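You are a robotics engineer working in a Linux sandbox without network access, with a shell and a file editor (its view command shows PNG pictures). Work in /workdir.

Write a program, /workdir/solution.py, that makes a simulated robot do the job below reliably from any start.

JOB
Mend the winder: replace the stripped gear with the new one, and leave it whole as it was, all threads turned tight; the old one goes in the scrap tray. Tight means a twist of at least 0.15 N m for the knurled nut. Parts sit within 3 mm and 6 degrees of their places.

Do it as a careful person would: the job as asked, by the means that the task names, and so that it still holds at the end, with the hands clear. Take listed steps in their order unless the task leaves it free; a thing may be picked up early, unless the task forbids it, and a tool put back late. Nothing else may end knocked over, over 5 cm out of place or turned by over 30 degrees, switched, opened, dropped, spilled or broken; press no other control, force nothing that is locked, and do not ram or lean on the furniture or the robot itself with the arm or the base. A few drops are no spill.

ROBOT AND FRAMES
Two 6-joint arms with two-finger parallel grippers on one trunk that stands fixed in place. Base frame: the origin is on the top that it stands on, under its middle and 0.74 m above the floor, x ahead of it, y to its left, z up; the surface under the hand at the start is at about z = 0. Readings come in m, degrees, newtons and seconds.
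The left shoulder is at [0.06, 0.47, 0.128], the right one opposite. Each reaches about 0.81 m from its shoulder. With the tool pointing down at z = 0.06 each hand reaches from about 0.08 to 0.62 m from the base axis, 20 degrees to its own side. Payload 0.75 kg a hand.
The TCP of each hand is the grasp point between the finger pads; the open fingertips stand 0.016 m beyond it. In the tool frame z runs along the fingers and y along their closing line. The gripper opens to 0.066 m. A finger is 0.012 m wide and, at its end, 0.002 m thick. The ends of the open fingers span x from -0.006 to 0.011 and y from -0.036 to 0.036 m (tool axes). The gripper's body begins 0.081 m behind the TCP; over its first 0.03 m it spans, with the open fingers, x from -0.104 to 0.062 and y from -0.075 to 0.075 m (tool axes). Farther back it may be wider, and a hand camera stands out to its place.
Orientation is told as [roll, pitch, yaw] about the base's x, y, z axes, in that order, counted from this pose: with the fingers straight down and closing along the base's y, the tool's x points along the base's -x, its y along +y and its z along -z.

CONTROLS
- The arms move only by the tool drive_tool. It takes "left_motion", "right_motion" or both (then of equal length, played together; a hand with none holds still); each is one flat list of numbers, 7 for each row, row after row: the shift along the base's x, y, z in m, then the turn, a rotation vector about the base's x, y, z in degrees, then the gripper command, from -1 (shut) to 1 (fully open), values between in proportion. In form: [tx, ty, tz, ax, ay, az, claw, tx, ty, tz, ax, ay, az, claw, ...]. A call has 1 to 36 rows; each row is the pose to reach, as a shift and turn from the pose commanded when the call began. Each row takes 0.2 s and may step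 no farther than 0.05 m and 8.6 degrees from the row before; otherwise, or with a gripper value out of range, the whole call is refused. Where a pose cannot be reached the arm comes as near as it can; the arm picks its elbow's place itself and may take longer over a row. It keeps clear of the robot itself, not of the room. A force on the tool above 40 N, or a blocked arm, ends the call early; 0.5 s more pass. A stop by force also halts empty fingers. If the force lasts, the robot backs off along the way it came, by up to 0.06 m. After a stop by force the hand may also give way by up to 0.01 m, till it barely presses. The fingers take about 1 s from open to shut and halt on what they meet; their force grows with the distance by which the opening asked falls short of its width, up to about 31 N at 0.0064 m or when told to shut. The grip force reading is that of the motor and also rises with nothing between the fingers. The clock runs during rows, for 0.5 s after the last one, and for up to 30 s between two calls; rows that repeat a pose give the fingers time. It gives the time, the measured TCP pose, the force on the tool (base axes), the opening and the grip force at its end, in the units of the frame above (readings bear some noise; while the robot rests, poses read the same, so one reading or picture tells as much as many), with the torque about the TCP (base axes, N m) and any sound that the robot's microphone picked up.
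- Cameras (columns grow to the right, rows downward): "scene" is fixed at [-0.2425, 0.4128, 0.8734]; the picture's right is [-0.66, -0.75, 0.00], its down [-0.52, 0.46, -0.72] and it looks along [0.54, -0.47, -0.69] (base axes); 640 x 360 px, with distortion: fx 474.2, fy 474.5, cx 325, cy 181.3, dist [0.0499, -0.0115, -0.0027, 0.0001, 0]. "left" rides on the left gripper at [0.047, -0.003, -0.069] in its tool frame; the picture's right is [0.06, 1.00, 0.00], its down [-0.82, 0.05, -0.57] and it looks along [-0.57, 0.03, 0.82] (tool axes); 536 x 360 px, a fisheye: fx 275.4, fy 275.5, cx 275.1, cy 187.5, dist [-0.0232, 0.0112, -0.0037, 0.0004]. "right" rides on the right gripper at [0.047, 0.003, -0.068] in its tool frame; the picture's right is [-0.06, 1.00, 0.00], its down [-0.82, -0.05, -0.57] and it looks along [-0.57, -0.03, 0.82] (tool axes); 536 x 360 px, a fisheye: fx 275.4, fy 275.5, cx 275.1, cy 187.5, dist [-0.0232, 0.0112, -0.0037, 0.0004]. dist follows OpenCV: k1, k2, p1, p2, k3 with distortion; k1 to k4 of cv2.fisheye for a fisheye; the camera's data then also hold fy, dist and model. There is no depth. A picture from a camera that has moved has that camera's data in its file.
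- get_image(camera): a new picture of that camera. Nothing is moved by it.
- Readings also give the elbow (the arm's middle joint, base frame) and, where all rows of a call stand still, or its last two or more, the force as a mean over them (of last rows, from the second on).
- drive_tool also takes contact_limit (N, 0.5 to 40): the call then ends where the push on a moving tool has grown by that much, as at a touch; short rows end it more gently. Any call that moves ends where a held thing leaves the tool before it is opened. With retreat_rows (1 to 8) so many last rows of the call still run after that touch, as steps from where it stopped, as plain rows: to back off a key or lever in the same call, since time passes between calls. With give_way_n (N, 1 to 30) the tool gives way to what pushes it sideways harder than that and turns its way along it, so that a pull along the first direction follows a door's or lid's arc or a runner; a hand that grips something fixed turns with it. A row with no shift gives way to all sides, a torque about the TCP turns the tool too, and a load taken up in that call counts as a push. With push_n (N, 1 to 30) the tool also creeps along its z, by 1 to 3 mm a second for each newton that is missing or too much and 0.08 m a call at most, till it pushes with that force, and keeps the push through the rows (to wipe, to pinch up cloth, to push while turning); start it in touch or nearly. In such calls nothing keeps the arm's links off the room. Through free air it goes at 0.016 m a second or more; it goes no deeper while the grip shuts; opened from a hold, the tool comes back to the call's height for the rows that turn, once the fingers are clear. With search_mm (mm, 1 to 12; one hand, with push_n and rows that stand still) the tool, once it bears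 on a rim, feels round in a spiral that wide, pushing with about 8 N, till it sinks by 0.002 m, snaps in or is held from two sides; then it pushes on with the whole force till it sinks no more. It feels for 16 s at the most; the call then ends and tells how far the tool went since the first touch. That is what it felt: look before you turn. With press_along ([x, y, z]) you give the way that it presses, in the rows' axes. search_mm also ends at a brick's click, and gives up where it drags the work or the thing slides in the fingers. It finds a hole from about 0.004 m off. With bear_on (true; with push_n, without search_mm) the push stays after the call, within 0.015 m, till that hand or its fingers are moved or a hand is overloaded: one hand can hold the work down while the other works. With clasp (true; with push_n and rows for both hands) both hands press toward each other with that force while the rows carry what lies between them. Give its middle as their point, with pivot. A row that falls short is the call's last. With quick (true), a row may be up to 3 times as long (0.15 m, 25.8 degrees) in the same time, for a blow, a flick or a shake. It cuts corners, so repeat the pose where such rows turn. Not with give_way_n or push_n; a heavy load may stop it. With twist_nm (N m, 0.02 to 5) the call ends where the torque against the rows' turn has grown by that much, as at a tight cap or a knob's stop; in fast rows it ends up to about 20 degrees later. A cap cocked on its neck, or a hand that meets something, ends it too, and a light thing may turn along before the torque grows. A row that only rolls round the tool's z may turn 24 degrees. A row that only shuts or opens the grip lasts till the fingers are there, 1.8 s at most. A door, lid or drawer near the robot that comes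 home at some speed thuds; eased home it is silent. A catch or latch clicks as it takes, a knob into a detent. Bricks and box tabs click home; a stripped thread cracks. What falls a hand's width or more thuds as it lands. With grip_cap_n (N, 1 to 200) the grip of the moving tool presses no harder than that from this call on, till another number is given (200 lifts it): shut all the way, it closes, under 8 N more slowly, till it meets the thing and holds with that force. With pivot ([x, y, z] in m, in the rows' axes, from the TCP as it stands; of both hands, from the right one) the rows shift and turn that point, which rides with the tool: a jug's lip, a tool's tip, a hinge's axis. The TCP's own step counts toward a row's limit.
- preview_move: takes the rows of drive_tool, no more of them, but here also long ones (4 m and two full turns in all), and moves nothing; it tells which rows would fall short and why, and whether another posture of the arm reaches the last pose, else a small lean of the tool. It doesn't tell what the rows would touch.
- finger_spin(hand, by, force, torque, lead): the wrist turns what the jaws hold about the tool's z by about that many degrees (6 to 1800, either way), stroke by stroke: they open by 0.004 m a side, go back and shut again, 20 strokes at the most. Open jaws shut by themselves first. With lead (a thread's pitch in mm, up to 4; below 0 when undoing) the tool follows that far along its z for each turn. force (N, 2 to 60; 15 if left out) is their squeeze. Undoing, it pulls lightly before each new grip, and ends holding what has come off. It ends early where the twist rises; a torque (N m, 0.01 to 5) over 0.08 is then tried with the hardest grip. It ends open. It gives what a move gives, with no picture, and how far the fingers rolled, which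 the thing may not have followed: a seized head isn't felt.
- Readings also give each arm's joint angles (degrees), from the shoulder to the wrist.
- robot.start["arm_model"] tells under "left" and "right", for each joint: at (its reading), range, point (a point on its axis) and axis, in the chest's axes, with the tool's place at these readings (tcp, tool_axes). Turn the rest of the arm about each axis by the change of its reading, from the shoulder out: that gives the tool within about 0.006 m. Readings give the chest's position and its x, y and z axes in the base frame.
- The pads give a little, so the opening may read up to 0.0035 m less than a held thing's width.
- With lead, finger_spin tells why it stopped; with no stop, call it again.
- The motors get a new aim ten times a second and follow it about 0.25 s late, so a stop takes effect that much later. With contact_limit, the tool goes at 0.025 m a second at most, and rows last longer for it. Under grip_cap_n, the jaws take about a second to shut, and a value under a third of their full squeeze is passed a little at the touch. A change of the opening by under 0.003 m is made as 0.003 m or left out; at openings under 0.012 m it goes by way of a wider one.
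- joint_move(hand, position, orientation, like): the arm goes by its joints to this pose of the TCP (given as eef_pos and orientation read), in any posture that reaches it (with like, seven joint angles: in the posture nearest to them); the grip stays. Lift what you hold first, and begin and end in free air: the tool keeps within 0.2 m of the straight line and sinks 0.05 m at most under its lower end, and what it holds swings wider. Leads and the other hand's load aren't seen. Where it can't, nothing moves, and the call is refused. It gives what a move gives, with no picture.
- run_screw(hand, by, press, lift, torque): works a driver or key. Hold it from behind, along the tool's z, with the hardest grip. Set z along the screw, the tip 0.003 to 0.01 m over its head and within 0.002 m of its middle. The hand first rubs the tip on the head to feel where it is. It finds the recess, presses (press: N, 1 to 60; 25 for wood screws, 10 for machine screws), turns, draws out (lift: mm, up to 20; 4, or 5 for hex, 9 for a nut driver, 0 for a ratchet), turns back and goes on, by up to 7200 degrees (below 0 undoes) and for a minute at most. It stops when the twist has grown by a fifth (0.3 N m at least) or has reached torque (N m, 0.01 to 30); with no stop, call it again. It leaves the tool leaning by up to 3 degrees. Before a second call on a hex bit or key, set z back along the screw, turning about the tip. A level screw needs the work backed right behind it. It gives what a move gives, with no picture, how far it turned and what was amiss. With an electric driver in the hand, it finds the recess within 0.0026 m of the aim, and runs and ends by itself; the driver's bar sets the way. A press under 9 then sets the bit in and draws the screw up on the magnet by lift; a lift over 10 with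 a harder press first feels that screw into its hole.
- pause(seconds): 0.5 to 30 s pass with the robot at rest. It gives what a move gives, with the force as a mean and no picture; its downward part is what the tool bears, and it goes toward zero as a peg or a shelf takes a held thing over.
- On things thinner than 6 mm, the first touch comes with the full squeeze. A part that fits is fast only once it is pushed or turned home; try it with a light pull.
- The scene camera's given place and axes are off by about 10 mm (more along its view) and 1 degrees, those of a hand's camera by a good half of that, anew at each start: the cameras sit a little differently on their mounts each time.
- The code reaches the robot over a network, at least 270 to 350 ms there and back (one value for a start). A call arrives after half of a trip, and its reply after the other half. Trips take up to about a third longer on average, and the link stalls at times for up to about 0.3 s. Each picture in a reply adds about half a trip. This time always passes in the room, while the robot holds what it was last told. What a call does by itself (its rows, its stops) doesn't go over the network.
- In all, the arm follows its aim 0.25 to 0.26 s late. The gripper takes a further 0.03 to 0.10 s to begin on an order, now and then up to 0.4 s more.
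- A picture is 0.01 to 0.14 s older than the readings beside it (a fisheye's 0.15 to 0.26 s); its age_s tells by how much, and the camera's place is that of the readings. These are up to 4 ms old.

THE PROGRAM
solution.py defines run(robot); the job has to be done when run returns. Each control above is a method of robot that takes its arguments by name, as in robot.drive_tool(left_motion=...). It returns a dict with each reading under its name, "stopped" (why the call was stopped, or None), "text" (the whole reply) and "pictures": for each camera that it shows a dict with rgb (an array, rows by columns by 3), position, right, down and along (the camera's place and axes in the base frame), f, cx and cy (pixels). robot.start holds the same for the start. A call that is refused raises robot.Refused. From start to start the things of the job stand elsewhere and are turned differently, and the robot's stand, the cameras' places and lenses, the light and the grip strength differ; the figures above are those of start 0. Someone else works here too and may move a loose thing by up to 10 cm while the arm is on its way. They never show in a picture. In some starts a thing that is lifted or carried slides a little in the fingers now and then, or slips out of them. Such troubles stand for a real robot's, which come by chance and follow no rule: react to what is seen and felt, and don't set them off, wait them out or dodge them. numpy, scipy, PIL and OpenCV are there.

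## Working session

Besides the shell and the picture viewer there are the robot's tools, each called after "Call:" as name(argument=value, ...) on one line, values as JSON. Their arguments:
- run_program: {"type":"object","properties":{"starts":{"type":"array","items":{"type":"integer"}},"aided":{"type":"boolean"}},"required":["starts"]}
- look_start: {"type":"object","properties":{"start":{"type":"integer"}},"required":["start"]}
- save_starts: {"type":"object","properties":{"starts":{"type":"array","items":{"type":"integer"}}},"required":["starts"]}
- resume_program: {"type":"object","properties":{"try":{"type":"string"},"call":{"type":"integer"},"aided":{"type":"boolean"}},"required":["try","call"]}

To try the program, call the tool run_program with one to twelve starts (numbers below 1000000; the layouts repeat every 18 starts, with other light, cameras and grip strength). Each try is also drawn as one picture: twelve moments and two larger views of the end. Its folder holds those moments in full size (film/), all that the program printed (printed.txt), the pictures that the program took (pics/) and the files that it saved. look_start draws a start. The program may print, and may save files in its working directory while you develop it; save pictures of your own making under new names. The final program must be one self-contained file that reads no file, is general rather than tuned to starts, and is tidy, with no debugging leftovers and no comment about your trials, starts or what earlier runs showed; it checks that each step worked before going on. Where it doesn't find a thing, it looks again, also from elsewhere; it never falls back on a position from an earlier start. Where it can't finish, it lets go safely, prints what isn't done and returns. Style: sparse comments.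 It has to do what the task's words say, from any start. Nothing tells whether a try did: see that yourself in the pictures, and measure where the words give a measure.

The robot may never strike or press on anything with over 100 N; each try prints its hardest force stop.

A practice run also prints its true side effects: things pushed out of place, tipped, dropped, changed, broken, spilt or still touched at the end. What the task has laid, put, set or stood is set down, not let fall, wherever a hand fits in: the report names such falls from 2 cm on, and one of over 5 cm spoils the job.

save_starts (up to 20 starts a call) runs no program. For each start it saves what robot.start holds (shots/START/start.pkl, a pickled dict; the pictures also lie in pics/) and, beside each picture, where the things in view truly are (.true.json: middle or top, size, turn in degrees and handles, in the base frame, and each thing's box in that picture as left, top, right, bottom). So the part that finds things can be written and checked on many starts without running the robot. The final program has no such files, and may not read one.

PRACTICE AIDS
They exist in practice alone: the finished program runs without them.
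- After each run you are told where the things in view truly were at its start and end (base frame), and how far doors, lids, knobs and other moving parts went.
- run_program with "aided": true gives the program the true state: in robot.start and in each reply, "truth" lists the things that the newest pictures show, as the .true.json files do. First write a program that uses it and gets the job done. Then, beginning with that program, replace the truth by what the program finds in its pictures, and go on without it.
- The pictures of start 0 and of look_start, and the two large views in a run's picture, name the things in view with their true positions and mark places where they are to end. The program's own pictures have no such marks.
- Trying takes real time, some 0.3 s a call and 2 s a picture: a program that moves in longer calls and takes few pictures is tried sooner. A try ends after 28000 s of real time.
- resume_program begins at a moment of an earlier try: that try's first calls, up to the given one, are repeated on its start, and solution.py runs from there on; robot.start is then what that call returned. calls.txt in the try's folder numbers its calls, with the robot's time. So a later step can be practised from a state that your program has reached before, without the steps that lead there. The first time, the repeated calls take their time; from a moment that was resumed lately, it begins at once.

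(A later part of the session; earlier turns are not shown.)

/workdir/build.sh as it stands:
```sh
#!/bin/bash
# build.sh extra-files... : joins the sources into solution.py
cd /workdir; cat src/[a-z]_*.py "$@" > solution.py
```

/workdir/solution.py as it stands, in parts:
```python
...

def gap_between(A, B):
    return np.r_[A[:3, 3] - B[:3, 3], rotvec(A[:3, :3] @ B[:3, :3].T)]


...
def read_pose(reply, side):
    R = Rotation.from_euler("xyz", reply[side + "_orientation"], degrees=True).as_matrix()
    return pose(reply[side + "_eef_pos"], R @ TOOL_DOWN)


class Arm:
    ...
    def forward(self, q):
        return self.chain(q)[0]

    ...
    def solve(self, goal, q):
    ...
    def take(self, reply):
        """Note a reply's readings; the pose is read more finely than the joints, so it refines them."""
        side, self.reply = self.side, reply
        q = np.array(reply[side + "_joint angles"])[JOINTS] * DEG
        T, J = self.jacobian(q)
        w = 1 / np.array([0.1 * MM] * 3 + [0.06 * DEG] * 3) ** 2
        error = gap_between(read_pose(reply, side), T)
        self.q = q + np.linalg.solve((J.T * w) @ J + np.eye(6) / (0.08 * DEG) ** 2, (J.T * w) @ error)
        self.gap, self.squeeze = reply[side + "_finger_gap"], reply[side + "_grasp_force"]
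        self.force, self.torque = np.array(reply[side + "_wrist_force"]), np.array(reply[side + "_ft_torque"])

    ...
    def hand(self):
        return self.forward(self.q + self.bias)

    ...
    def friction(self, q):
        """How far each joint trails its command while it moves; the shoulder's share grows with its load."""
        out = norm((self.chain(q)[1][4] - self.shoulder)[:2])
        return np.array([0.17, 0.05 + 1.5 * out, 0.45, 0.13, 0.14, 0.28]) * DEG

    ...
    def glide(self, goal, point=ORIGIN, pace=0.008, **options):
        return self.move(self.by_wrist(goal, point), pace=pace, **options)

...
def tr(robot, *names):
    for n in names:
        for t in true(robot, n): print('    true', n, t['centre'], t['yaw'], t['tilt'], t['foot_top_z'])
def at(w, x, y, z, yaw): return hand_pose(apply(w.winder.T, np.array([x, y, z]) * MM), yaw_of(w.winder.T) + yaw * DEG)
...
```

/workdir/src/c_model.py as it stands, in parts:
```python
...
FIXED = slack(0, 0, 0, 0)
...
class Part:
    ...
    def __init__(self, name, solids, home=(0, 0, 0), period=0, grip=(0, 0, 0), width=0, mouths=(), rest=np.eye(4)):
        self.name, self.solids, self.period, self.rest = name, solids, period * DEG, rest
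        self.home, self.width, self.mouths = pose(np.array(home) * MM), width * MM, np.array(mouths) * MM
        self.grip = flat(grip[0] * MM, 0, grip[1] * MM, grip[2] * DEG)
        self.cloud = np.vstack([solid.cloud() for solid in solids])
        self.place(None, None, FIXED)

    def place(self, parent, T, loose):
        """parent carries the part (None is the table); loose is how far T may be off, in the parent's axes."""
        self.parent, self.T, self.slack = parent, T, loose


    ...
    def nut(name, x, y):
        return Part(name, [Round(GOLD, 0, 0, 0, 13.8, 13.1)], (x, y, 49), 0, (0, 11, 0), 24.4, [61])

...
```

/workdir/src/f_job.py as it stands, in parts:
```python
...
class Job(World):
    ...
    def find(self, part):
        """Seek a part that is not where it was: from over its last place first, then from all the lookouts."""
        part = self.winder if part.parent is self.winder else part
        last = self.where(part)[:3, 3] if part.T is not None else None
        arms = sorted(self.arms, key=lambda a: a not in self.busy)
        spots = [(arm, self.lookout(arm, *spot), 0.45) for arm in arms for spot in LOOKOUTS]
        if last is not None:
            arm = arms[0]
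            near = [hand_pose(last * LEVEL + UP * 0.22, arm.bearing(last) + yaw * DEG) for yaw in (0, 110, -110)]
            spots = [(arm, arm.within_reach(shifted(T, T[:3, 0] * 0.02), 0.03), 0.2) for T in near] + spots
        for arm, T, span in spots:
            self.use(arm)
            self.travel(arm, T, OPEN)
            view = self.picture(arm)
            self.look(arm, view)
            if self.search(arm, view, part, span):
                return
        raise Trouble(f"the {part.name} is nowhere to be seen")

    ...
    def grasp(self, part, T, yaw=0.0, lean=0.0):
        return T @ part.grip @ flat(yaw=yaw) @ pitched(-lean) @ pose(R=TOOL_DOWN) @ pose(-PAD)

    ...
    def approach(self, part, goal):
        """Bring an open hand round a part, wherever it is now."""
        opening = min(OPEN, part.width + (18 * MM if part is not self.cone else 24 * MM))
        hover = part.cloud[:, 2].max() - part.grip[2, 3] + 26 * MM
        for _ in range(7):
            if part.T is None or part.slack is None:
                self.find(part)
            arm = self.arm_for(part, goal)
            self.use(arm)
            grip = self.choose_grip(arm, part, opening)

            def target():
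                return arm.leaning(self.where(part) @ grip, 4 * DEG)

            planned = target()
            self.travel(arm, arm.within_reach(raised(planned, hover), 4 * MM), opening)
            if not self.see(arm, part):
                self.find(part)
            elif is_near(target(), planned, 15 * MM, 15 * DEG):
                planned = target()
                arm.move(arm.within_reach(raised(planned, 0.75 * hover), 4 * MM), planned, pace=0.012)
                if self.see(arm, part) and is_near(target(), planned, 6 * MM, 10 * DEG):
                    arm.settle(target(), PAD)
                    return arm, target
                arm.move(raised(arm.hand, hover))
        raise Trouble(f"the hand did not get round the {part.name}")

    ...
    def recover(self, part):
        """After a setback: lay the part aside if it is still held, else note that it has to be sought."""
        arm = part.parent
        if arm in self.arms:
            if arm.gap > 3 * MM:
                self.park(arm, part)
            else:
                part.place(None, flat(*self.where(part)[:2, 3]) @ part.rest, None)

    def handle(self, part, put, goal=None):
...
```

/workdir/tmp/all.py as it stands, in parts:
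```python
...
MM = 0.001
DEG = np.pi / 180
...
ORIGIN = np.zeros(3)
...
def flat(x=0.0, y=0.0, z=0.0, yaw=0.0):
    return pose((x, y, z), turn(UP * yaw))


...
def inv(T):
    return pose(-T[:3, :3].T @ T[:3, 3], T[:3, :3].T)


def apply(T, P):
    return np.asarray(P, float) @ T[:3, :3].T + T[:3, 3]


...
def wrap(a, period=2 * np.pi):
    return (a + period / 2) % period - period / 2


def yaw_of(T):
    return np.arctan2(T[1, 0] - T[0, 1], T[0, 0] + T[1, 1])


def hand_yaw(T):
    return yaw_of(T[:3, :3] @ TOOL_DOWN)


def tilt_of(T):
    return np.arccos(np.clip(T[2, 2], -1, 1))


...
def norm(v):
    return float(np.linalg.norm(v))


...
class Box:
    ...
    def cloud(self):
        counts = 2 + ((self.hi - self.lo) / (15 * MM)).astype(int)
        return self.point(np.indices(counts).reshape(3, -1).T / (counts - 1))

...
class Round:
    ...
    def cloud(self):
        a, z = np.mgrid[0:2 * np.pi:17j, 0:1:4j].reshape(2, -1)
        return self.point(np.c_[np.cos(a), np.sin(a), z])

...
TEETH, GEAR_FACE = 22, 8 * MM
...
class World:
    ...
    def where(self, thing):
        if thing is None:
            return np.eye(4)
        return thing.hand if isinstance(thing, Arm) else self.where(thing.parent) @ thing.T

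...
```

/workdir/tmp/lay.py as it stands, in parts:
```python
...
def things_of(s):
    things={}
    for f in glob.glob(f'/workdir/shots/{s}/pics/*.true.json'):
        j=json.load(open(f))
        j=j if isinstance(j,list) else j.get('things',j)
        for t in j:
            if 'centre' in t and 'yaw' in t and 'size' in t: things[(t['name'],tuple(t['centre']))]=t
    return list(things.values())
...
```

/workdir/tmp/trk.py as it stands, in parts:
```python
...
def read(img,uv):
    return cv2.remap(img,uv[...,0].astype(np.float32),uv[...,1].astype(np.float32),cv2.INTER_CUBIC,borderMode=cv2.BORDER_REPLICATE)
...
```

```bash
cd /workdir; mkdir -p tmp/src_old2; mv src/exp1.py src/explore1.py src/run1.py tmp/src_old2/; cp src/dev.py tmp/src_old2/dev_old.py
cat > src/g_run.py <<'EOF'


def run(robot):
    job = Job(robot)
    steps = job.steps()
    for k, (_, step) in enumerate(steps):
        try:
            step()
        except (Trouble, robot.Refused) as why:
            print(f"Stopped: {why}. Not done: " + "; ".join(name for name, _ in steps[k:]) + ".")
            return
    print("The winder is mended.")
EOF
cat > src/dev.py <<'EOF'


# ---------------------------------------------------------------- DEV ONLY
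import pickle, os, time, sys, traceback, functools
np.set_printoptions(linewidth=200, suppress=True, precision=1)
U = np.array([MM] * 3 + [DEG] * 3)
DEV = dict(out=None, depth=0, robot=None, draw=True)
def say(*a):
    r = DEV['robot']
    if DEV['out']: print('%4d %5.0f ' % (r.n, r.clock) + '  ' * DEV['depth'], *a, file=DEV['out'], flush=True)
class Spy:
    def __init__(s, robot):
        s.r = robot; s.start = robot.start; s.Refused = robot.Refused; s.n = 0; s.log = []; s.clock = robot.start.get('clock', 0)
        s.truth = robot.start.get('truth'); s.winder = None
    def __getattr__(s, name):
        f = getattr(s.r, name)
        def call(**k):
            try: r = f(**k)
            except s.Refused as e:
                say('REFUSED', name, e); raise
            s.n += 1
            s.truth = r.get('truth', s.truth); s.clock = r.get('clock', s.clock)
            s.log.append((s.n, name, k, {a: b for a, b in r.items() if a != 'pictures'}))
            extra = [l for l in r['text'].split('\n') if not l.startswith(('left_', 'right_', 'chest', 'clock', 'taken', 'left joints', 'right joints'))]
            if extra or r.get('stopped'): say('!!', name, {a: b for a, b in k.items() if 'motion' not in a}, extra, r.get('stopped') or '')
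            return r
        return call
def draw_sight(w, name):
    view, e, x = w.sight; sc = 2
    im = cv2.resize(view.rgb.astype(np.uint8)[..., ::-1], None, fx=sc, fy=sc, interpolation=cv2.INTER_CUBIC).copy()
    cs, _ = cv2.findContours(cv2.resize(view.free, None, fx=sc, fy=sc), cv2.RETR_LIST, cv2.CHAIN_APPROX_SIMPLE); cv2.drawContours(im, cs, -1, (160, 80, 0))
    for p, a, o in zip(e.uv, e.aim, e.found):
        cv2.circle(im, tuple(np.round((p + .5) * sc - .5).astype(int)), 1, (255, 0, 255) if not o else (0, 255, 0) if norm(a - p) < 1 else (0, 0, 255), -1)
    cv2.imwrite(name, im, [cv2.IMWRITE_JPEG_QUALITY, 90])
class Keep(pickle.Pickler):
    def reducer_override(s, o):
        if isinstance(o, (View, Edges)): return (int, ())
        return NotImplemented
    def persistent_id(s, o): return 'robot' if isinstance(o, Spy) else None
def register():
    import types
    m = sys.modules.setdefault('sol', types.ModuleType('sol'))
    for n, c in list(globals().items()):
        if isinstance(c, type) and c.__module__ in ('<run_path>', '__main__', 'sol', 'solution'):
            c.__module__ = 'sol'; setattr(m, n, c)
def save(obj, name):
    register()
    with open(name, 'wb') as f: Keep(f).dump(obj)
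def load(name, robot):
    class Un(pickle.Unpickler):
        def persistent_load(s, p): return robot
        def find_class(s, m, n): return globals()[n] if m == 'sol' else super().find_class(m, n)
    with open(name, 'rb') as f: return Un(f).load()
TRUE = {'winder': 'yarn winder', 'cone': 'winding cone', 'crank': 'winder crank', 'cone nut': 'knurled nut', 'crank nut': 'knurled nut', 'cover': 'gear cover',
        'old gear': 'stripped gear', 'new gear': 'new gear', 'scrap tray': 'scrap tray', 'spares tray': 'blue spares tray'}
def vs_truth(w, part, truth=None):
    r = DEV['robot']; truth = truth or r.truth
    if not truth or part.T is None or w.winder.T is None: return ''
    for t in truth:
        if t['name'] == 'yarn winder' and r: r.winder = t
    tw = r.winder if r else next((t for t in truth if t['name'] == 'yarn winder'), None)
    c = apply(w.where(part), (part.cloud.min(0) + part.cloud.max(0)) / 2)
    ts = [t for t in truth if t['name'] == TRUE[part.name] and 'yaw' in t]
    if not ts or not tw: return '(no truth)'
    t = min(ts, key=lambda t: norm(np.array(t['centre']) - c))
    W = flat(*tw['centre'][:2], 0, tw['yaw'] * DEG)
    if part is w.winder: return 'abs err %s yaw %.1f true %s %.0f' % ((c - t['centre'])[:2] / MM, wrap(yaw_of(part.T) - t['yaw'] * DEG) / DEG, np.array(t['centre'][:2]) / MM, t['yaw'])
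    a, b = apply(inv(w.winder.T), c), apply(inv(W), t['centre'])
    per = part.period or (2 * np.pi / TEETH if 'gear' in part.name else 2 * np.pi)
    return 'true %s yaw %.0f tilt %s | err %s yaw %.1f tilt %.1f' % (b / MM, wrap((t['yaw'] - tw['yaw']) * DEG) / DEG, t['tilt'], (a - b) / MM,
        wrap(yaw_of(w.where(part)) - yaw_of(w.winder.T) - (t['yaw'] - tw['yaw']) * DEG, per) / DEG, tilt_of(w.where(part)) / DEG)
def brief(v):
    if isinstance(v, Part): return v.name
    if isinstance(v, Arm): return v.side
    if isinstance(v, np.ndarray): return '%s/%.0f' % (v[:3, 3] / MM, yaw_of(v) / DEG if v[2, 2] > 0 else hand_yaw(v) / DEG) if v.shape == (4, 4) else ''
    if isinstance(v, (set, list, tuple)): return '[' + ','.join(map(brief, v)) + ']'
    if isinstance(v, float): return '%.4g' % v
    if isinstance(v, (str, int, bool, np.bool_)) or v is None: return str(v)
    return ''
def state(a):
    return 'hand %s lean %.1f j7 %.0f Fz %.1f gap %.1f' % (brief(a.hand), 180 - tilt_of(a.hand) / DEG, a.q[5] / DEG, a.borne, a.gap / MM)
def trace(cls, name, after=None, enter=True):
    f = getattr(cls, name)
    @functools.wraps(f)
    def g(self, *a, **k):
        head = name + ' ' + ' '.join(filter(None, map(brief, a)))
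        if enter: say(head)
        DEV['depth'] += 1
        try: r = f(self, *a, **k)
        except Trouble as e:
            say('RAISED in', name, e); raise
        finally: DEV['depth'] -= 1
        if after: say(('' if enter else head), '->', brief(r), after(self, r, *a, **k))
        return r
    setattr(cls, name, g)
def after_look(w, r, arm, view, *parts, **k):
    if not getattr(w, 'sight', None): return ''
    if DEV['draw']: draw_sight(w, 's%04d.jpg' % DEV['robot'].n)
    text = ' '.join('%s %.2f' % (p.name, s) for p, s in w.sight[2].items() if p in parts or p is w.winder or p.parent is arm or s < .7)
    return text + ''.join('\n' + ' ' * 22 + p.name + ': ' + vs_truth(w, p) for p in (parts or [w.winder]) if vs_truth(w, p))
def after_picture(w, r, arm):
    save(w, 'c%04d.pkl' % DEV['robot'].n); return state(arm)
def watch():
    for n in 'take approach park discard put_on thread_on set_down let_go undo tighten find recover survey withdraw'.split():
        if hasattr(Job, n): trace(Job, n)
    trace(World, 'picture', after_picture, False)
    trace(World, 'look', after_look, False)
    trace(World, 'search', lambda w, r, arm, view, part, *a, **k: vs_truth(w, part))
    trace(Search, 'best', lambda s, r, *a: '', False)
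    trace(Job, 'travel', lambda w, r, arm, *a, **k: state(arm), False)
    trace(Job, 'lower', lambda w, r, arm, *a, **k: state(arm), False)
    trace(Job, 'risen', lambda *a, **k: '', False)
    trace(Job, 'choose_spot', lambda *a, **k: '', False)
    trace(Job, 'meshing_yaw', lambda w, r, arm: str([(round(abs(v), 3), round(np.angle(v) / DEG)) for v in w.waves]), False)
    trace(Arm, 'settle', lambda a, r, goal, point=ORIGIN, **k: 'miss %s' % ((apply(goal, point) - apply(a.hand, point)) / MM), False)
    trace(Arm, 'jaws', lambda a, r, *x: state(a), False)
    trace(Arm, 'spin', lambda a, r, **k: state(a), False)
    f = globals()['tooth_phase']
    def tp(view, cam, T, teeth, *a):
        r = f(view, cam, T, teeth, *a); say('teeth', teeth, 'clear %.3f' % r[1], 'shift', (inv(T) @ r[0])[:2, 3] / MM, 'turn %.1f' % (yaw_of(inv(T) @ r[0]) / DEG)); return r
    globals()['tooth_phase'] = tp
plain_run, plain_steps = run, Job.steps
FIRST, LAST, RESUME = 0, 99, None
def dev_steps(job):
    def wrapped(k, name, step):
        def go():
            say('=====', k, name); save(job, 'step%02d.pkl' % k); step()
        return name, go
    return [wrapped(k, *s) for k, s in enumerate(plain_steps(job)) if FIRST <= k <= LAST]
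def run(robot):
    global Job
    robot = DEV['robot'] = Spy(robot); DEV['out'] = open('dev.txt', 'w'); watch(); Job.steps = dev_steps
    real, t0 = Job, time.process_time()
    try:
        if RESUME:
            job = load(RESUME, robot); robot.n = job.dev_n if hasattr(job, 'dev_n') else 0
            Job = lambda robot: job
        plain_run(robot)
    except Exception:
        say(traceback.format_exc()); print(traceback.format_exc()[-400:])
    finally:
        Job = real; say('END cpu %.0f' % (time.process_time() - t0)); save(robot.log, 'log.pkl')
EOF
cat > tmp/lib.py <<'EOF'
import glob,pickle,sys,types,json,os,numpy as np
src=''.join(open(f).read() for f in sorted(glob.glob('/workdir/src/[a-z]_*.py')))+open('/workdir/src/dev.py').read()
m=types.ModuleType('sol');sys.modules['sol']=m
open('/workdir/tmp/all.py','w').write(src)
exec(compile(src,'/workdir/tmp/all.py','exec'),m.__dict__)
globals().update({k:v for k,v in m.__dict__.items() if not k.startswith('__')})
class Fake:
    def __init__(s,n): s.start=pickle.load(open(f'/workdir/shots/{n}/start.pkl','rb')); s.Refused=RuntimeError
def pic(run,n,side):
    j=json.load(open(f'/workdir/runs/{run}/pics/{n:03d}_{side}.json'))
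    j['rgb']=cv2.imread(f'/workdir/runs/{run}/pics/{n:03d}_{side}.png')[...,::-1]
    return j
EOF
cat runs/012_start10/pics/002_right.json; df -h /workdir | tail -1; du -sh runs; head -5 runs/012_start10/solution.py
```

```text
{"position": [0.2094, -0.1234, 0.2806], "right": [-0.9723, 0.2338, -0.0042], "down": [0.188, 0.7924, 0.5804], "along": [0.1389, 0.5635, -0.8143], "f": 275.4, "cx": 275.1, "cy": 187.5, "fy": 275.5, "dist": [-0.0232, 0.0112, -0.0037, 0.0004], "model": "fisheye", "age_s": 0.222}/dev/vda        252G  2.2G   79G   3% /
740M	runs
"""Mend the yarn winder: strip it down, swap the middle gear, and build it up again."""
import cv2
import numpy as np
from scipy.optimize import least_squares
from scipy.spatial.transform import Rotation
```

```bash
cd /workdir; python - <<'EOF'
import re
p='src/f_job.py';s=open(p).read()
s=s.replace("""        last = self.where(part)[:3, 3] if part.T is not None else None
""","""        last = part.last if part.T is None else self.where(part)[:3, 3]
""")
s=s.replace("if part.T is None or part.slack is None:","if part.T is None:")
s=s.replace("""                part.place(None, flat(*self.where(part)[:2, 3]) @ part.rest, None)
""","""                part.last = self.where(part)[:3, 3]
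                part.place(None, None, FIXED)
""")
open(p,'w').write(s)
p='src/c_model.py';s=open(p).read()
s=s.replace("""        self.place(None, None, FIXED)

""","""        self.last = None
        self.place(None, None, FIXED)

""")
open(p,'w').write(s)
EOF
cat > tmp/mock.py <<'EOF'
"""Dry run of solution.py against a kinematic stand-in: catches slips of the pen."""
import runpy,pickle,sys,numpy as np,cv2,os,json
from scipy.spatial.transform import Rotation
sys.path.insert(0,'/workdir/tmp')
from lay import things_of
n=int(sys.argv[1]);os.makedirs(f'/workdir/tmp/mock/{n}',exist_ok=True);os.chdir(f'/workdir/tmp/mock/{n}')
G=runpy.run_path('/workdir/solution.py');G=G['run'].__globals__
class Refused(Exception):pass
things=things_of(n)+things_of(n+18)
JOB=[]
class Robot:
    Refused=Refused
    def __init__(s):
        s.start=pickle.load(open(f'/workdir/shots/{n}/start.pkl','rb'))
        s.arms={k:G['Arm'](s,k) for k in('left','right')};s.t=0;s.r=dict(s.start);s.r.pop('pictures');s.r.pop('truth',0)
        s.C={k:a.command.copy() for k,a in s.arms.items()};s.short=0
    def reply(s):
        s.r.update(stopped=None,text='',clock=s.t);return dict(s.r)
    def drive_tool(s,left_motion=None,right_motion=None,**k):
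        for side,m in(('left',left_motion),('right',right_motion)):
            if m is None:continue
            m=np.array(m).reshape(-1,7);assert 1<=len(m)<=36,len(m);assert abs(m[:,6]).max()<=1
            a=s.arms[side];C0=last=s.C[side]
            for row in m:
                T=G['nudged'](C0,np.r_[row[:3],np.radians(row[3:6])]);d=G['gap_between'](T,last);last=T
                roll=np.linalg.norm(d[:3])<1e-4 and np.linalg.norm(np.cross(d[3:],T[:3,2]))<1e-3
                assert np.linalg.norm(d[:3])<=.05 and np.degrees(np.linalg.norm(d[3:]))<=(24 if roll else 8.6),d
                a.aim=a.solve(T,a.aim);s.t+=.2
                q=np.degrees(a.aim)
                if not(abs(q[5])<175 and abs(q[0])<175 and -104<q[1]<70 and 2<q[2]<178 and -105<q[4]<126): G['say']('LIMIT',q)
            s.C[side]=T;s.t+=.85
            e=a.aim-a.sag-a.q;b=a.friction(a.q);a.q=a.q+e-e.clip(-b,b);T=a.forward(a.q)
            q=np.zeros(7);q[[0,1,3,4,5,6]]=np.degrees(a.q)
            w=JOB[0];near=min([p for p in w.parts[1:8] if p.T is not None] if w.winder.T is not None else [w.cone],key=lambda p:0 if w.winder.T is None else np.linalg.norm((w.where(p)@p.grip)[:3,3]-G['apply'](T,G['PAD'])))
            s.r.update({side+'_eef_pos':T[:3,3],side+'_orientation':Rotation.from_matrix(T[:3,:3]@G['TOOL_DOWN']).as_euler('xyz',degrees=True),side+'_joint angles':q,side+'_finger_gap':max(near.width,(row[6]+1)*.033)})
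        return s.reply()
    def pause(s,seconds): s.t+=seconds;return s.reply()
    def finger_spin(s,**k): s.t+=6;r=s.reply();r['text']='twist';return r
    def get_image(s,camera): s.t+=.7;return {'pictures':{camera:s.start['pictures'][camera]},'text':'','stopped':None}
W=G['World'];J=G['Job']
def look(self,arm,view,*parts,**k): return {self.winder,*parts}
def picture(self,arm): self.robot.get_image(camera=arm.side);JOB[:]=[self]
def search(self,arm,view,part,span):
    t=next(t for t in things if t['name']==G['TRUE'][part.name])
    part.place(None,G['flat'](*t['centre'][:2],t['foot_top_z'][0],np.radians(t['yaw'])),part.slack);return True
def note(self,*a):
    g=self.grid;self.bare[:]=(g[...,0]>0.04)&(g[...,0]<.42)&(np.abs(g[...,1])<.46)&(np.hypot(g[...,0],g[...,1])>.08)
def risen(self,arm,nut):
    nut.count=getattr(nut,'count',0)+1;self.robot.get_image(camera=arm.side)
    return .001*(nut.count if nut.count<9 else 16-nut.count)
def lower(self,arm,goal,enough,*a):
    arm.glide(goal,pace=.005,free=False);return arm.hand[2,3]<enough
W.look,W.picture,W.search,G['Table'].note,J.risen,J.lower=look,picture,search,note,risen,lower
init=W.__init__
def ini(self,r): init(self,r);JOB[:]=[self]
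W.__init__=ini
G['tooth_phase']=lambda v,c,T,*a:(T,.1);G['draw_sight']=lambda *a:0;G['save']=lambda *a:0
r=Robot();G['run'](r);print(n,'sim time %.0f'%r.t)
EOF
./build.sh src/dev.py; time python tmp/mock.py 10; tail -30 tmp/mock/10/dev.txt
```

```text
ir/solution.py", line 1529, in g
    try: r = f(self, *a, **k)
             ~^^^^^^^^^^^^^^^
  File "/workdir/solution.py", line 1067, in travel
    arm.move(*way[needed[0] < levels[0] + 2 * MM:], *[goal] * int(needed[-1] > levels[-1]), pace=1.2 * pace, opening=opening)
              ~~~^^^^^^^^^^^^^^^^^^^^^^^^^^^^^^^^^
TypeError: slice indices must be integers or None or have an __index__ method

10 sim time 0
   0     0  ===== 0 look over the table
   0     0  withdraw left
   0     0  Traceback (most recent call last):
  File "/workdir/solution.py", line 1578, in run
    plain_run(robot)
    ~~~~~~~~~^^^^^^^
  File "/workdir/solution.py", line 1436, in run
    step()
    ~~~~^^
  File "/workdir/solution.py", line 1567, in go
    say('=====', k, name); save(job, 'step%02d.pkl' % k); step()
                                                          ~~~~^^
  File "/workdir/solution.py", line 1412, in step_survey
    self.withdraw(self.left)
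    ~~~~~~~~~~~~~^^^^^^^^^^^
  File "/workdir/solution.py", line 1529, in g
    try: r = f(self, *a, **k)
             ~^^^^^^^^^^^^^^^
  File "/workdir/solution.py", line 1044, in withdraw
    self.travel(arm, arm.rest, OPEN)
    ~~~~~~~~~~~^^^^^^^^^^^^^^^^^^^^^
  File "/workdir/solution.py", line 1529, in g
    try: r = f(self, *a, **k)
             ~^^^^^^^^^^^^^^^
  File "/workdir/solution.py", line 1067, in travel
    arm.move(*way[needed[0] < levels[0] + 2 * MM:], *[goal] * int(needed[-1] > levels[-1]), pace=1.2 * pace, opening=opening)
              ~~~^^^^^^^^^^^^^^^^^^^^^^^^^^^^^^^^^
TypeError: slice indices must be integers or None or have an __index__ method

   0     0  END cpu 0
real	0m0.764s
user	0m0.787s
sys	0m0.112s
```

```bash
cd /workdir; sed -i 's/way\[needed\[0\] < levels\[0\] + 2 \* MM:\]/way[int(needed[0] < levels[0] + 2 * MM):]/' src/f_job.py; ./build.sh src/dev.py; time python tmp/mock.py 10; tail -30 tmp/mock/10/dev.txt
```

```text
, **options))
              ~~~~~~~~~~~~~~~~~~~~~^^^^^^^^^^^^^^^^^^^^^^^^^^^^^^^^^^^^^^^^^^^^^^
  File "/workdir/solution.py", line 1458, in call
    try: r = f(**k)
             ~^^^^^
  File "/workdir/tmp/mock.py", line 22, in drive_tool
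    m=np.array(m).reshape(-1,7);assert 1<=len(m)<=36,len(m);assert abs(m[:,6]).max()<=1
                                       ^^^^^^^^^^^^^
AssertionError: 39

10 sim time 192
                                                     ~~~~~~~~~~~^^^^^^^^^^^^^^
  File "/workdir/solution.py", line 1405, in handle
    return put(self.take(part, goal and goal()), part)
               ~~~~~~~~~^^^^^^^^^^^^^^^^^^^^^^^
  File "/workdir/solution.py", line 1529, in g
    try: r = f(self, *a, **k)
             ~^^^^^^^^^^^^^^^
  File "/workdir/solution.py", line 1211, in take
    self.undo(arm, part, target)
    ~~~~~~~~~^^^^^^^^^^^^^^^^^^^
  File "/workdir/solution.py", line 1529, in g
    try: r = f(self, *a, **k)
             ~^^^^^^^^^^^^^^^
  File "/workdir/solution.py", line 1369, in undo
    arm.roll((start, 0, 0), (-SWING, 0, 0), (-SWING, 0, 0), (-SWING, NUT_OPENING, 0), *[(SWING, NUT_OPENING, 0)] * 2)
    ~~~~~~~~^^^^^^^^^^^^^^^^^^^^^^^^^^^^^^^^^^^^^^^^^^^^^^^^^^^^^^^^^^^^^^^^^^^^^^^^^^^^^^^^^^^^^^^^^^^^^^^^^^^^^^^^^
  File "/workdir/solution.py", line 841, in roll
    done = self.drive(rows, **options)
  File "/workdir/solution.py", line 730, in drive
    self.take(self.robot.drive_tool(**{self.side + "_motion": motion}, **options))
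              ~~~~~~~~~~~~~~~~~~~~~^^^^^^^^^^^^^^^^^^^^^^^^^^^^^^^^^^^^^^^^^^^^^^
  File "/workdir/solution.py", line 1458, in call
    try: r = f(**k)
             ~^^^^^
  File "/workdir/tmp/mock.py", line 22, in drive_tool
    m=np.array(m).reshape(-1,7);assert 1<=len(m)<=36,len(m);assert abs(m[:,6]).max()<=1
                                       ^^^^^^^^^^^^^
AssertionError: 39

  87   192  END cpu 2
real	0m2.592s
user	0m2.451s
sys	0m0.179s
```

```bash
cd /workdir; grep -v '^  \(File\|  \)' tmp/mock/10/dev.txt | cut -c1-150 | head -150
```

```text
   0     0  ===== 0 look over the table
   0     0  withdraw left
   1     2      !! drive_tool {} [''] 
   1     2    travel left [300.  446.5 280. ]/0 0.066 -> None hand [300.4 446.5 279.4]/0 lean 0.1 j7 6 Fz -0.3 gap 66.0
   1     2  survey right [scrap tray] 3
   2     5      !! drive_tool {} [''] 
   2     5    travel right [ 200. -120.  300.]/0 0.066 -> None hand [ 200.7 -119.7  298.7]/-0 lean 0.3 j7 68 Fz -0.4 gap 66.0
   3     5      !! get_image {'camera': 'right'} [''] 
   3     5    picture right -> None hand [ 200.7 -119.7  298.7]/-0 lean 0.3 j7 68 Fz -0.4 gap 66.0
   3     5    search right None winder 0.3
   3     5     -> True 
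   3     5    search right None scrap tray 0.3
   3     5     -> True 
   4     8      !! drive_tool {} [''] 
   4     8    travel right [ 360. -280.  300.]/0 0.066 -> None hand [ 363.4 -277.9  298.3]/0 lean 0.4 j7 32 Fz -0.4 gap 66.0
   5     8      !! get_image {'camera': 'right'} [''] 
   5     8    picture right -> None hand [ 363.4 -277.9  298.3]/0 lean 0.4 j7 32 Fz -0.4 gap 66.0
   5     8    look right None -> [winder] 
   6    11      !! drive_tool {} [''] 
   6    11    travel right [ 200. -360.  300.]/0 0.066 -> None hand [ 197.2 -362.2  298.3]/-0 lean 0.3 j7 38 Fz -0.4 gap 66.0
   7    11      !! get_image {'camera': 'right'} [''] 
   7    11    picture right -> None hand [ 197.2 -362.2  298.3]/-0 lean 0.3 j7 38 Fz -0.4 gap 66.0
   7    11    look right None -> [winder] 
   7    11  survey left [spares tray,new gear] 2
   7    11    withdraw right
   8    14        !! drive_tool {} [''] 
   8    14      travel right [ 300.  -446.5  280. ]/0 0.066 -> None hand [ 299.5 -446.5  280.7]/0 lean 0.2 j7 6 Fz -0.4 gap 66.0
   9    17      !! drive_tool {} [''] 
   9    17    travel left [200. 120. 300.]/0 0.066 -> None hand [200.  119.8 299.6]/-0 lean 0.1 j7 68 Fz -0.3 gap 66.0
  10    17      !! get_image {'camera': 'left'} [''] 
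  10    17    picture left -> None hand [200.  119.8 299.6]/-0 lean 0.1 j7 68 Fz -0.3 gap 66.0
  10    17    search left None winder 0.3
  10    17     -> True 
  10    17    search left None spares tray 0.3
  10    17     -> True 
  10    17    search left None new gear 0.3
  10    17     -> True 
  11    20      !! drive_tool {} [''] 
  11    20    travel left [360. 280. 300.]/0 0.066 -> None hand [363.3 277.8 298.3]/-0 lean 0.4 j7 32 Fz -0.3 gap 66.0
  12    20      !! get_image {'camera': 'left'} [''] 
  12    20    picture left -> None hand [363.3 277.8 298.3]/-0 lean 0.4 j7 32 Fz -0.3 gap 66.0
  12    20    look left None -> [winder] 
  12    20  ===== 1 take off the cone
  12    20  take cone None
  12    20    approach cone None
  12    20      withdraw left
  13    23          !! drive_tool {} [''] 
  13    23        travel left [300.  446.5 280. ]/0 0.066 -> None hand [296.  446.9 279.6]/0 lean 0.4 j7 6 Fz -0.3 gap 66.0
  14    27        !! drive_tool {} [''] 
  14    27      travel right [ 215.9 -105.4  184. ]/80 0.0576 -> None hand [ 216.  -105.3  183.1]/80 lean 0.1 j7 -13 Fz -0.4 gap 57.6
  15    27        !! get_image {'camera': 'right'} [''] 
  15    27      picture right -> None hand [ 216.  -105.3  183.1]/80 lean 0.1 j7 -13 Fz -0.4 gap 57.6
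  15    27      look right None cone -> [cone,winder] 
  16    30      !! drive_tool {} [''] 
  17    30        !! get_image {'camera': 'right'} [''] 
  17    30      picture right -> None hand [ 215.9 -105.4  126.6]/80 lean 0.2 j7 -13 Fz -0.4 gap 57.6
  17    30      look right None cone -> [cone,winder] 
  17    30      settle [ 215.9 -105.4  125. ]/80 -> True miss [-0.1 -0.  -1.6]
  18    32      !! drive_tool {} [''] 
  18    32    jaws 0 -> None hand [ 215.9 -105.4  126.6]/80 lean 0.2 j7 -13 Fz -0.4 gap 33.6
  19    32      !! get_image {'camera': 'right'} [''] 
  19    32    picture right -> None hand [ 215.9 -105.4  126.6]/80 lean 0.2 j7 -13 Fz -0.4 gap 33.6
  19    32    look right None cone -> [cone,winder] 
  20    34    !! drive_tool {} [''] 
  21    34      !! get_image {'camera': 'right'} [''] 
  21    34    picture right -> None hand [ 215.9 -105.4  148.6]/80 lean 0.2 j7 -13 Fz -0.4 gap 33.6
  21    34    look right None cone -> [cone,winder] 
  21    34  park right cone
  21    34    choose_spot right cover -> [ 335. -160.    0.]/-100 
  21    34    choose_spot right cone [] -> [  95. -100.    0.]/-100 
  21    34    set_down right cone
  22    38        !! drive_tool {} [''] 
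  22    38      travel right [  95.1 -100.    85.6]/85 -> None hand [  95.  -100.4   82.5]/85 lean 0.3 j7 0 Fz -0.4 gap 24.4
  23    38        !! get_image {'camera': 'right'} [''] 
  23    38      picture right -> None hand [  95.  -100.4   82.5]/85 lean 0.3 j7 0 Fz -0.4 gap 24.4
  23    38      look right None cone -> [cone,winder] 
  24    41        !! drive_tool {} [''] 
  24    41      lower right [  95.1 -100.    69.6]/85 0.05561 7 7 -> False hand [ 95.  -99.5  72.7]/85 lean 0.3 j7 0 Fz -0.4 gap 33.6
  24    41      let_go right cone None
  25    42        !! drive_tool {} [''] 
  26    43          !! drive_tool {} [''] 
  26    43        jaws 0.0516 -> None hand [ 95.  -99.5  72.7]/85 lean 0.3 j7 0 Fz -0.4 gap 51.6
  27    45        !! drive_tool {} [''] 
  28    45          !! get_image {'camera': 'right'} [''] 
  28    45        picture right -> None hand [ 95.1 -99.6 134.8]/85 lean 0.8 j7 0 Fz -0.4 gap 51.6
  28    45        look right None cone -> [cone,winder] 
  28    45  ===== 2 take off the crank
  28    45  take crank None
  28    45    approach crank None
  29    48        !! drive_tool {} [''] 
  29    48      travel right [232.6 -10.8 149. ]/80 0.0407 -> None hand [232.8 -10.8 147.4]/80 lean 0.2 j7 -11 Fz -0.4 gap 40.7
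  30    48        !! get_image {'camera': 'right'} [''] 
  30    48      picture right -> None hand [232.8 -10.8 147.4]/80 lean 0.2 j7 -11 Fz -0.4 gap 40.7
  30    48      look right None crank -> [crank,winder] 
  31    51      !! drive_tool {} [''] 
  32    51        !! get_image {'camera': 'right'} [''] 
  32    51      picture right -> None hand [232.6 -10.7  84.6]/80 lean 0.2 j7 -11 Fz -0.4 gap 40.7
  32    51      look right None crank -> [crank,winder] 
  32    51      settle [232.6 -10.8  83. ]/80 -> True miss [-0.1 -0.2 -1.6]
  33    53      !! drive_tool {} [''] 
  33    53    jaws 0 -> None hand [232.6 -10.7  84.6]/80 lean 0.2 j7 -11 Fz -0.4 gap 22.7
  34    53      !! get_image {'camera': 'right'} [''] 
  34    53    picture right -> None hand [232.6 -10.7  84.6]/80 lean 0.2 j7 -11 Fz -0.4 gap 22.7
  34    53    look right None crank -> [crank,winder] 
  35    55    !! drive_tool {} [''] 
  36    55      !! get_image {'camera': 'right'} [''] 
  36    55    picture right -> None hand [232.6 -10.7 107. ]/80 lean 0.2 j7 -11 Fz -0.4 gap 22.7
  36    55    look right None crank -> [crank,winder] 
  36    55  park right crank
  36    55    choose_spot right cover -> [ 335. -160.    0.]/-100 
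  36    55    choose_spot right crank [] -> [125.1  -9.4   3.9]/-100 
  36    55    set_down right crank
  37    59        !! drive_tool {} [''] 
  37    59      travel right [126.3  -2.6  38.3]/80 -> None hand [125.8  -6.1  33.9]/81 lean 19.5 j7 1 Fz -0.4 gap 33.6
  38    59        !! get_image {'camera': 'right'} [''] 
  38    59      picture right -> None hand [125.8  -6.1  33.9]/81 lean 19.5 j7 1 Fz -0.4 gap 33.6
  38    59      look right None crank -> [crank,winder] 
  39    62        !! drive_tool {} [''] 
  39    62      lower right [126.3  -2.6  22.3]/80 0.008295 7 7 -> False hand [126.7   0.1  26. ]/79 lean 17.9 j7 2 Fz -0.4 gap 22.7
  39    62      let_go right crank None
  40    63        !! drive_tool {} [''] 
  41    64          !! drive_tool {} [''] 
  41    64        jaws 0.0407 -> None hand [126.9   1.8  27.9]/79 lean 17.6 j7 2 Fz -0.4 gap 40.7
  42    66        !! drive_tool {} [''] 
  43    66          !! get_image {'camera': 'right'} [''] 
  43    66        picture right -> None hand [127.4   4.3  98.6]/79 lean 16.9 j7 3 Fz -0.4 gap 40.7
  43    66        look right None crank -> [crank,winder] 
  43    66  ===== 3 take off the cone nut
  43    66  take cone nut None
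  43    66    approach cone nut None
  44    73        !! drive_tool {} [''] 
  44    73      travel right [ 177.1 -135.1   96.8]/-89 0.0424 -> None hand [ 176.1 -135.7   87.9]/-89 lean 1.5 j7 160 Fz -0.4 gap 42.4
  45    73        !! get_image {'camera': 'right'} [''] 
  45    73      picture right -> None hand [ 176.1 -135.7   87.9]/-89 lean 1.5 j7 160 Fz -0.4 gap 42.4
  45    73      look right None cone nut -> [cone nut,winder] 
  46    76      !! drive_tool {} [''] 
  47    76        !! get_image {'camera': 'right'} [''] 
  47    76      picture right -> None hand [ 178.2 -134.3   74.8]/-89 lean 1.1 j7 160 Fz -0.4 gap 42.4
  47    76      look right None cone nut -> [cone nut,winder] 
  48    78        !! drive_tool {} [''] 
  49    80        !! drive_tool {} [''] 
  49    80      settle [ 177.1 -135.1   68. ]/-89 -> True miss [0. 0. 0.]
  49    80    undo right cone nut
  50    87      !! drive_tool {} [''] 
  51    87        !! get_image {'camera': 'right'} [''] 
  51    87      risen right cone nut -> 0.001 
  52    95      !! drive_tool {} [''] 
  53    95        !! get_image {'camera': 'right'} [''] 
  53    95      risen right cone nut -> 0.002 
  54   103      !! drive_tool {} [''] 
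```

```bash
cd /workdir; python - <<'EOF'
p='tmp/mock.py';s=open(p).read()
s=s.replace("""                q=np.degrees(a.aim)
""","""                e=a.aim-a.sag-a.q;b=a.friction(a.q);a.q=a.q+e-e.clip(-b,b)
                q=np.degrees(a.aim)
""")
s=s.replace("text='',clock","text='clock',clock").replace("'text':''","'text':'taken'")
open(p,'w').write(s)
EOF
python tmp/mock.py 10 | tail -1;  grep -v '^  \(File\|  \)' tmp/mock/10/dev.txt | grep -v 'picture\|look' | cut -c1-150 | sed -n '45,110p'
```

```text
10 sim time 191
  36    55    choose_spot right cover -> [ 335. -160.    0.]/-100 
  36    55    choose_spot right crank [] -> [125.1  -9.4   3.9]/-100 
  36    55    set_down right crank
  37    59      travel right [126.2  -3.1  37.2]/80 -> None hand [126.1  -3.1  37.2]/80 lean 19.0 j7 2 Fz -0.4 gap 33.6
  39    62      lower right [126.2  -3.1  21.2]/80 0.007169 7 7 -> False hand [126.1  -3.1  21.2]/80 lean 19.0 j7 2 Fz -0.4 gap 22.7
  39    62      let_go right crank None
  41    64        jaws 0.0407 -> None hand [126.1  -3.1  21.2]/80 lean 19.0 j7 2 Fz -0.4 gap 40.7
  43    67  ===== 3 take off the cone nut
  43    67  take cone nut None
  43    67    approach cone nut None
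  44    73      travel right [ 177.1 -135.1   96.8]/-89 0.0424 -> None hand [ 177.1 -135.1   96.8]/-89 lean 0.0 j7 160 Fz -0.4 gap 42.4
  47    76      settle [ 177.1 -135.1   68. ]/-89 -> True miss [ 0. -0.  0.]
  47    76    undo right cone nut
  49    84      risen right cone nut -> 0.001 
  51    92      risen right cone nut -> 0.002 
  53   100      risen right cone nut -> 0.003 
  55   108      risen right cone nut -> 0.004 
  57   116      risen right cone nut -> 0.005 
  59   124      risen right cone nut -> 0.006 
  61   132      risen right cone nut -> 0.007 
  63   140      risen right cone nut -> 0.008 
  64   141    jaws 0 -> None hand [ 177.1 -135.1   67.9]/-89 lean 0.0 j7 160 Fz -0.4 gap 24.4
  67   144  park right cone nut
  67   144    choose_spot right cover -> [ 335. -160.    0.]/-100 
  67   144    choose_spot right cone nut [] -> [  95. -220.    0.]/-100 
  67   144    set_down right cone nut
  69   152      travel right [  95.1 -220.    33.9]/82 -> None hand [  95.  -220.    33.9]/82 lean 0.0 j7 -0 Fz -0.4 gap 24.4
  71   155      lower right [  95.1 -220.    17.9]/82 0.003892 7 7 -> False hand [  95.1 -220.    17.9]/82 lean 0.0 j7 -0 Fz -0.4 gap 24.4
  71   155      let_go right cone nut None
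  73   157        jaws 0.0424 -> None hand [  95.1 -220.    17.9]/82 lean 0.0 j7 -0 Fz -0.4 gap 42.4
  75   159  ===== 4 take off the crank nut
  75   159  take crank nut None
  75   159    approach crank nut None
  75   159      withdraw right
  77   165        travel right [ 300.  -446.5  280. ]/0 0.066 -> None hand [ 300.1 -446.6  279.9]/-0 lean 0.0 j7 6 Fz -0.4 gap 66.0
  79   173      travel left [273.9  33.7  96.8]/136 0.0424 -> None hand [274.   33.7  96.8]/136 lean 0.0 j7 -160 Fz -0.3 gap 42.4
  82   176      settle [273.9  33.7  68. ]/136 -> True miss [-0.1 -0.   0. ]
  82   176    undo left crank nut
  82   176      LIMIT [  64.    29.9   78.    -0.1   72.  -183.5]
  82   176      LIMIT [  64.    29.9   78.    -0.1   72.  -206.4]
  82   176      LIMIT [  64.    29.9   78.    -0.1   72.  -229.2]
  82   176      LIMIT [  64.    29.9   78.    -0.1   72.  -252.1]
  82   176      LIMIT [  64.    29.9   78.    -0.1   72.  -275. ]
  82   176      LIMIT [  64.    29.9   78.    -0.1   72.1 -297.8]
  82   176      LIMIT [  64.    30.    78.    -0.1   72.1 -320.7]
  82   176      LIMIT [  64.    30.    78.    -0.1   72.1 -343.5]
  82   176      LIMIT [  64.    30.    78.    -0.2   72.1 -366.4]
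  82   176      LIMIT [  64.    30.    78.    -0.2   72.1 -389.2]
  82   176      LIMIT [  64.    30.    78.    -0.2   72.1 -412.1]
  82   176      LIMIT [  64.    30.    78.    -0.2   72.1 -434.9]
  82   176      LIMIT [  64.    29.9   78.    -0.2   72.  -457.8]
  82   176      LIMIT [  64.    29.9   78.    -0.2   72.  -480.6]
  82   176      LIMIT [  64.    29.9   78.    -0.2   72.  -480.6]
  84   181      risen left crank nut -> 0.001 
  84   181      LIMIT [  64.    29.9   78.    -0.2   72.  -480.6]
  84   181      LIMIT [  64.    29.9   78.    -0.2   72.  -458.4]
  84   181      LIMIT [  64.    30.    78.    -0.2   72.1 -436.3]
  84   181      LIMIT [  64.    30.    78.    -0.2   72.1 -414.1]
  84   181      LIMIT [  64.    30.    78.    -0.2   72.1 -391.9]
  84   181      LIMIT [  64.    30.    78.    -0.2   72.1 -369.7]
  84   181      LIMIT [  64.    30.    78.    -0.1   72.1 -347.5]
  84   181      LIMIT [  64.    30.    78.    -0.1   72.1 -325.4]
  84   181      LIMIT [  64.    30.    78.    -0.1   72.1 -303.2]
  84   181      LIMIT [  64.    29.9   78.    -0.1   72.1 -281. ]
  84   181      LIMIT [  64.    29.9   78.    -0.1   72.  -258.8]
  84   181      LIMIT [  64.    29.9   78.    -0.1   72.  -236.6]
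```

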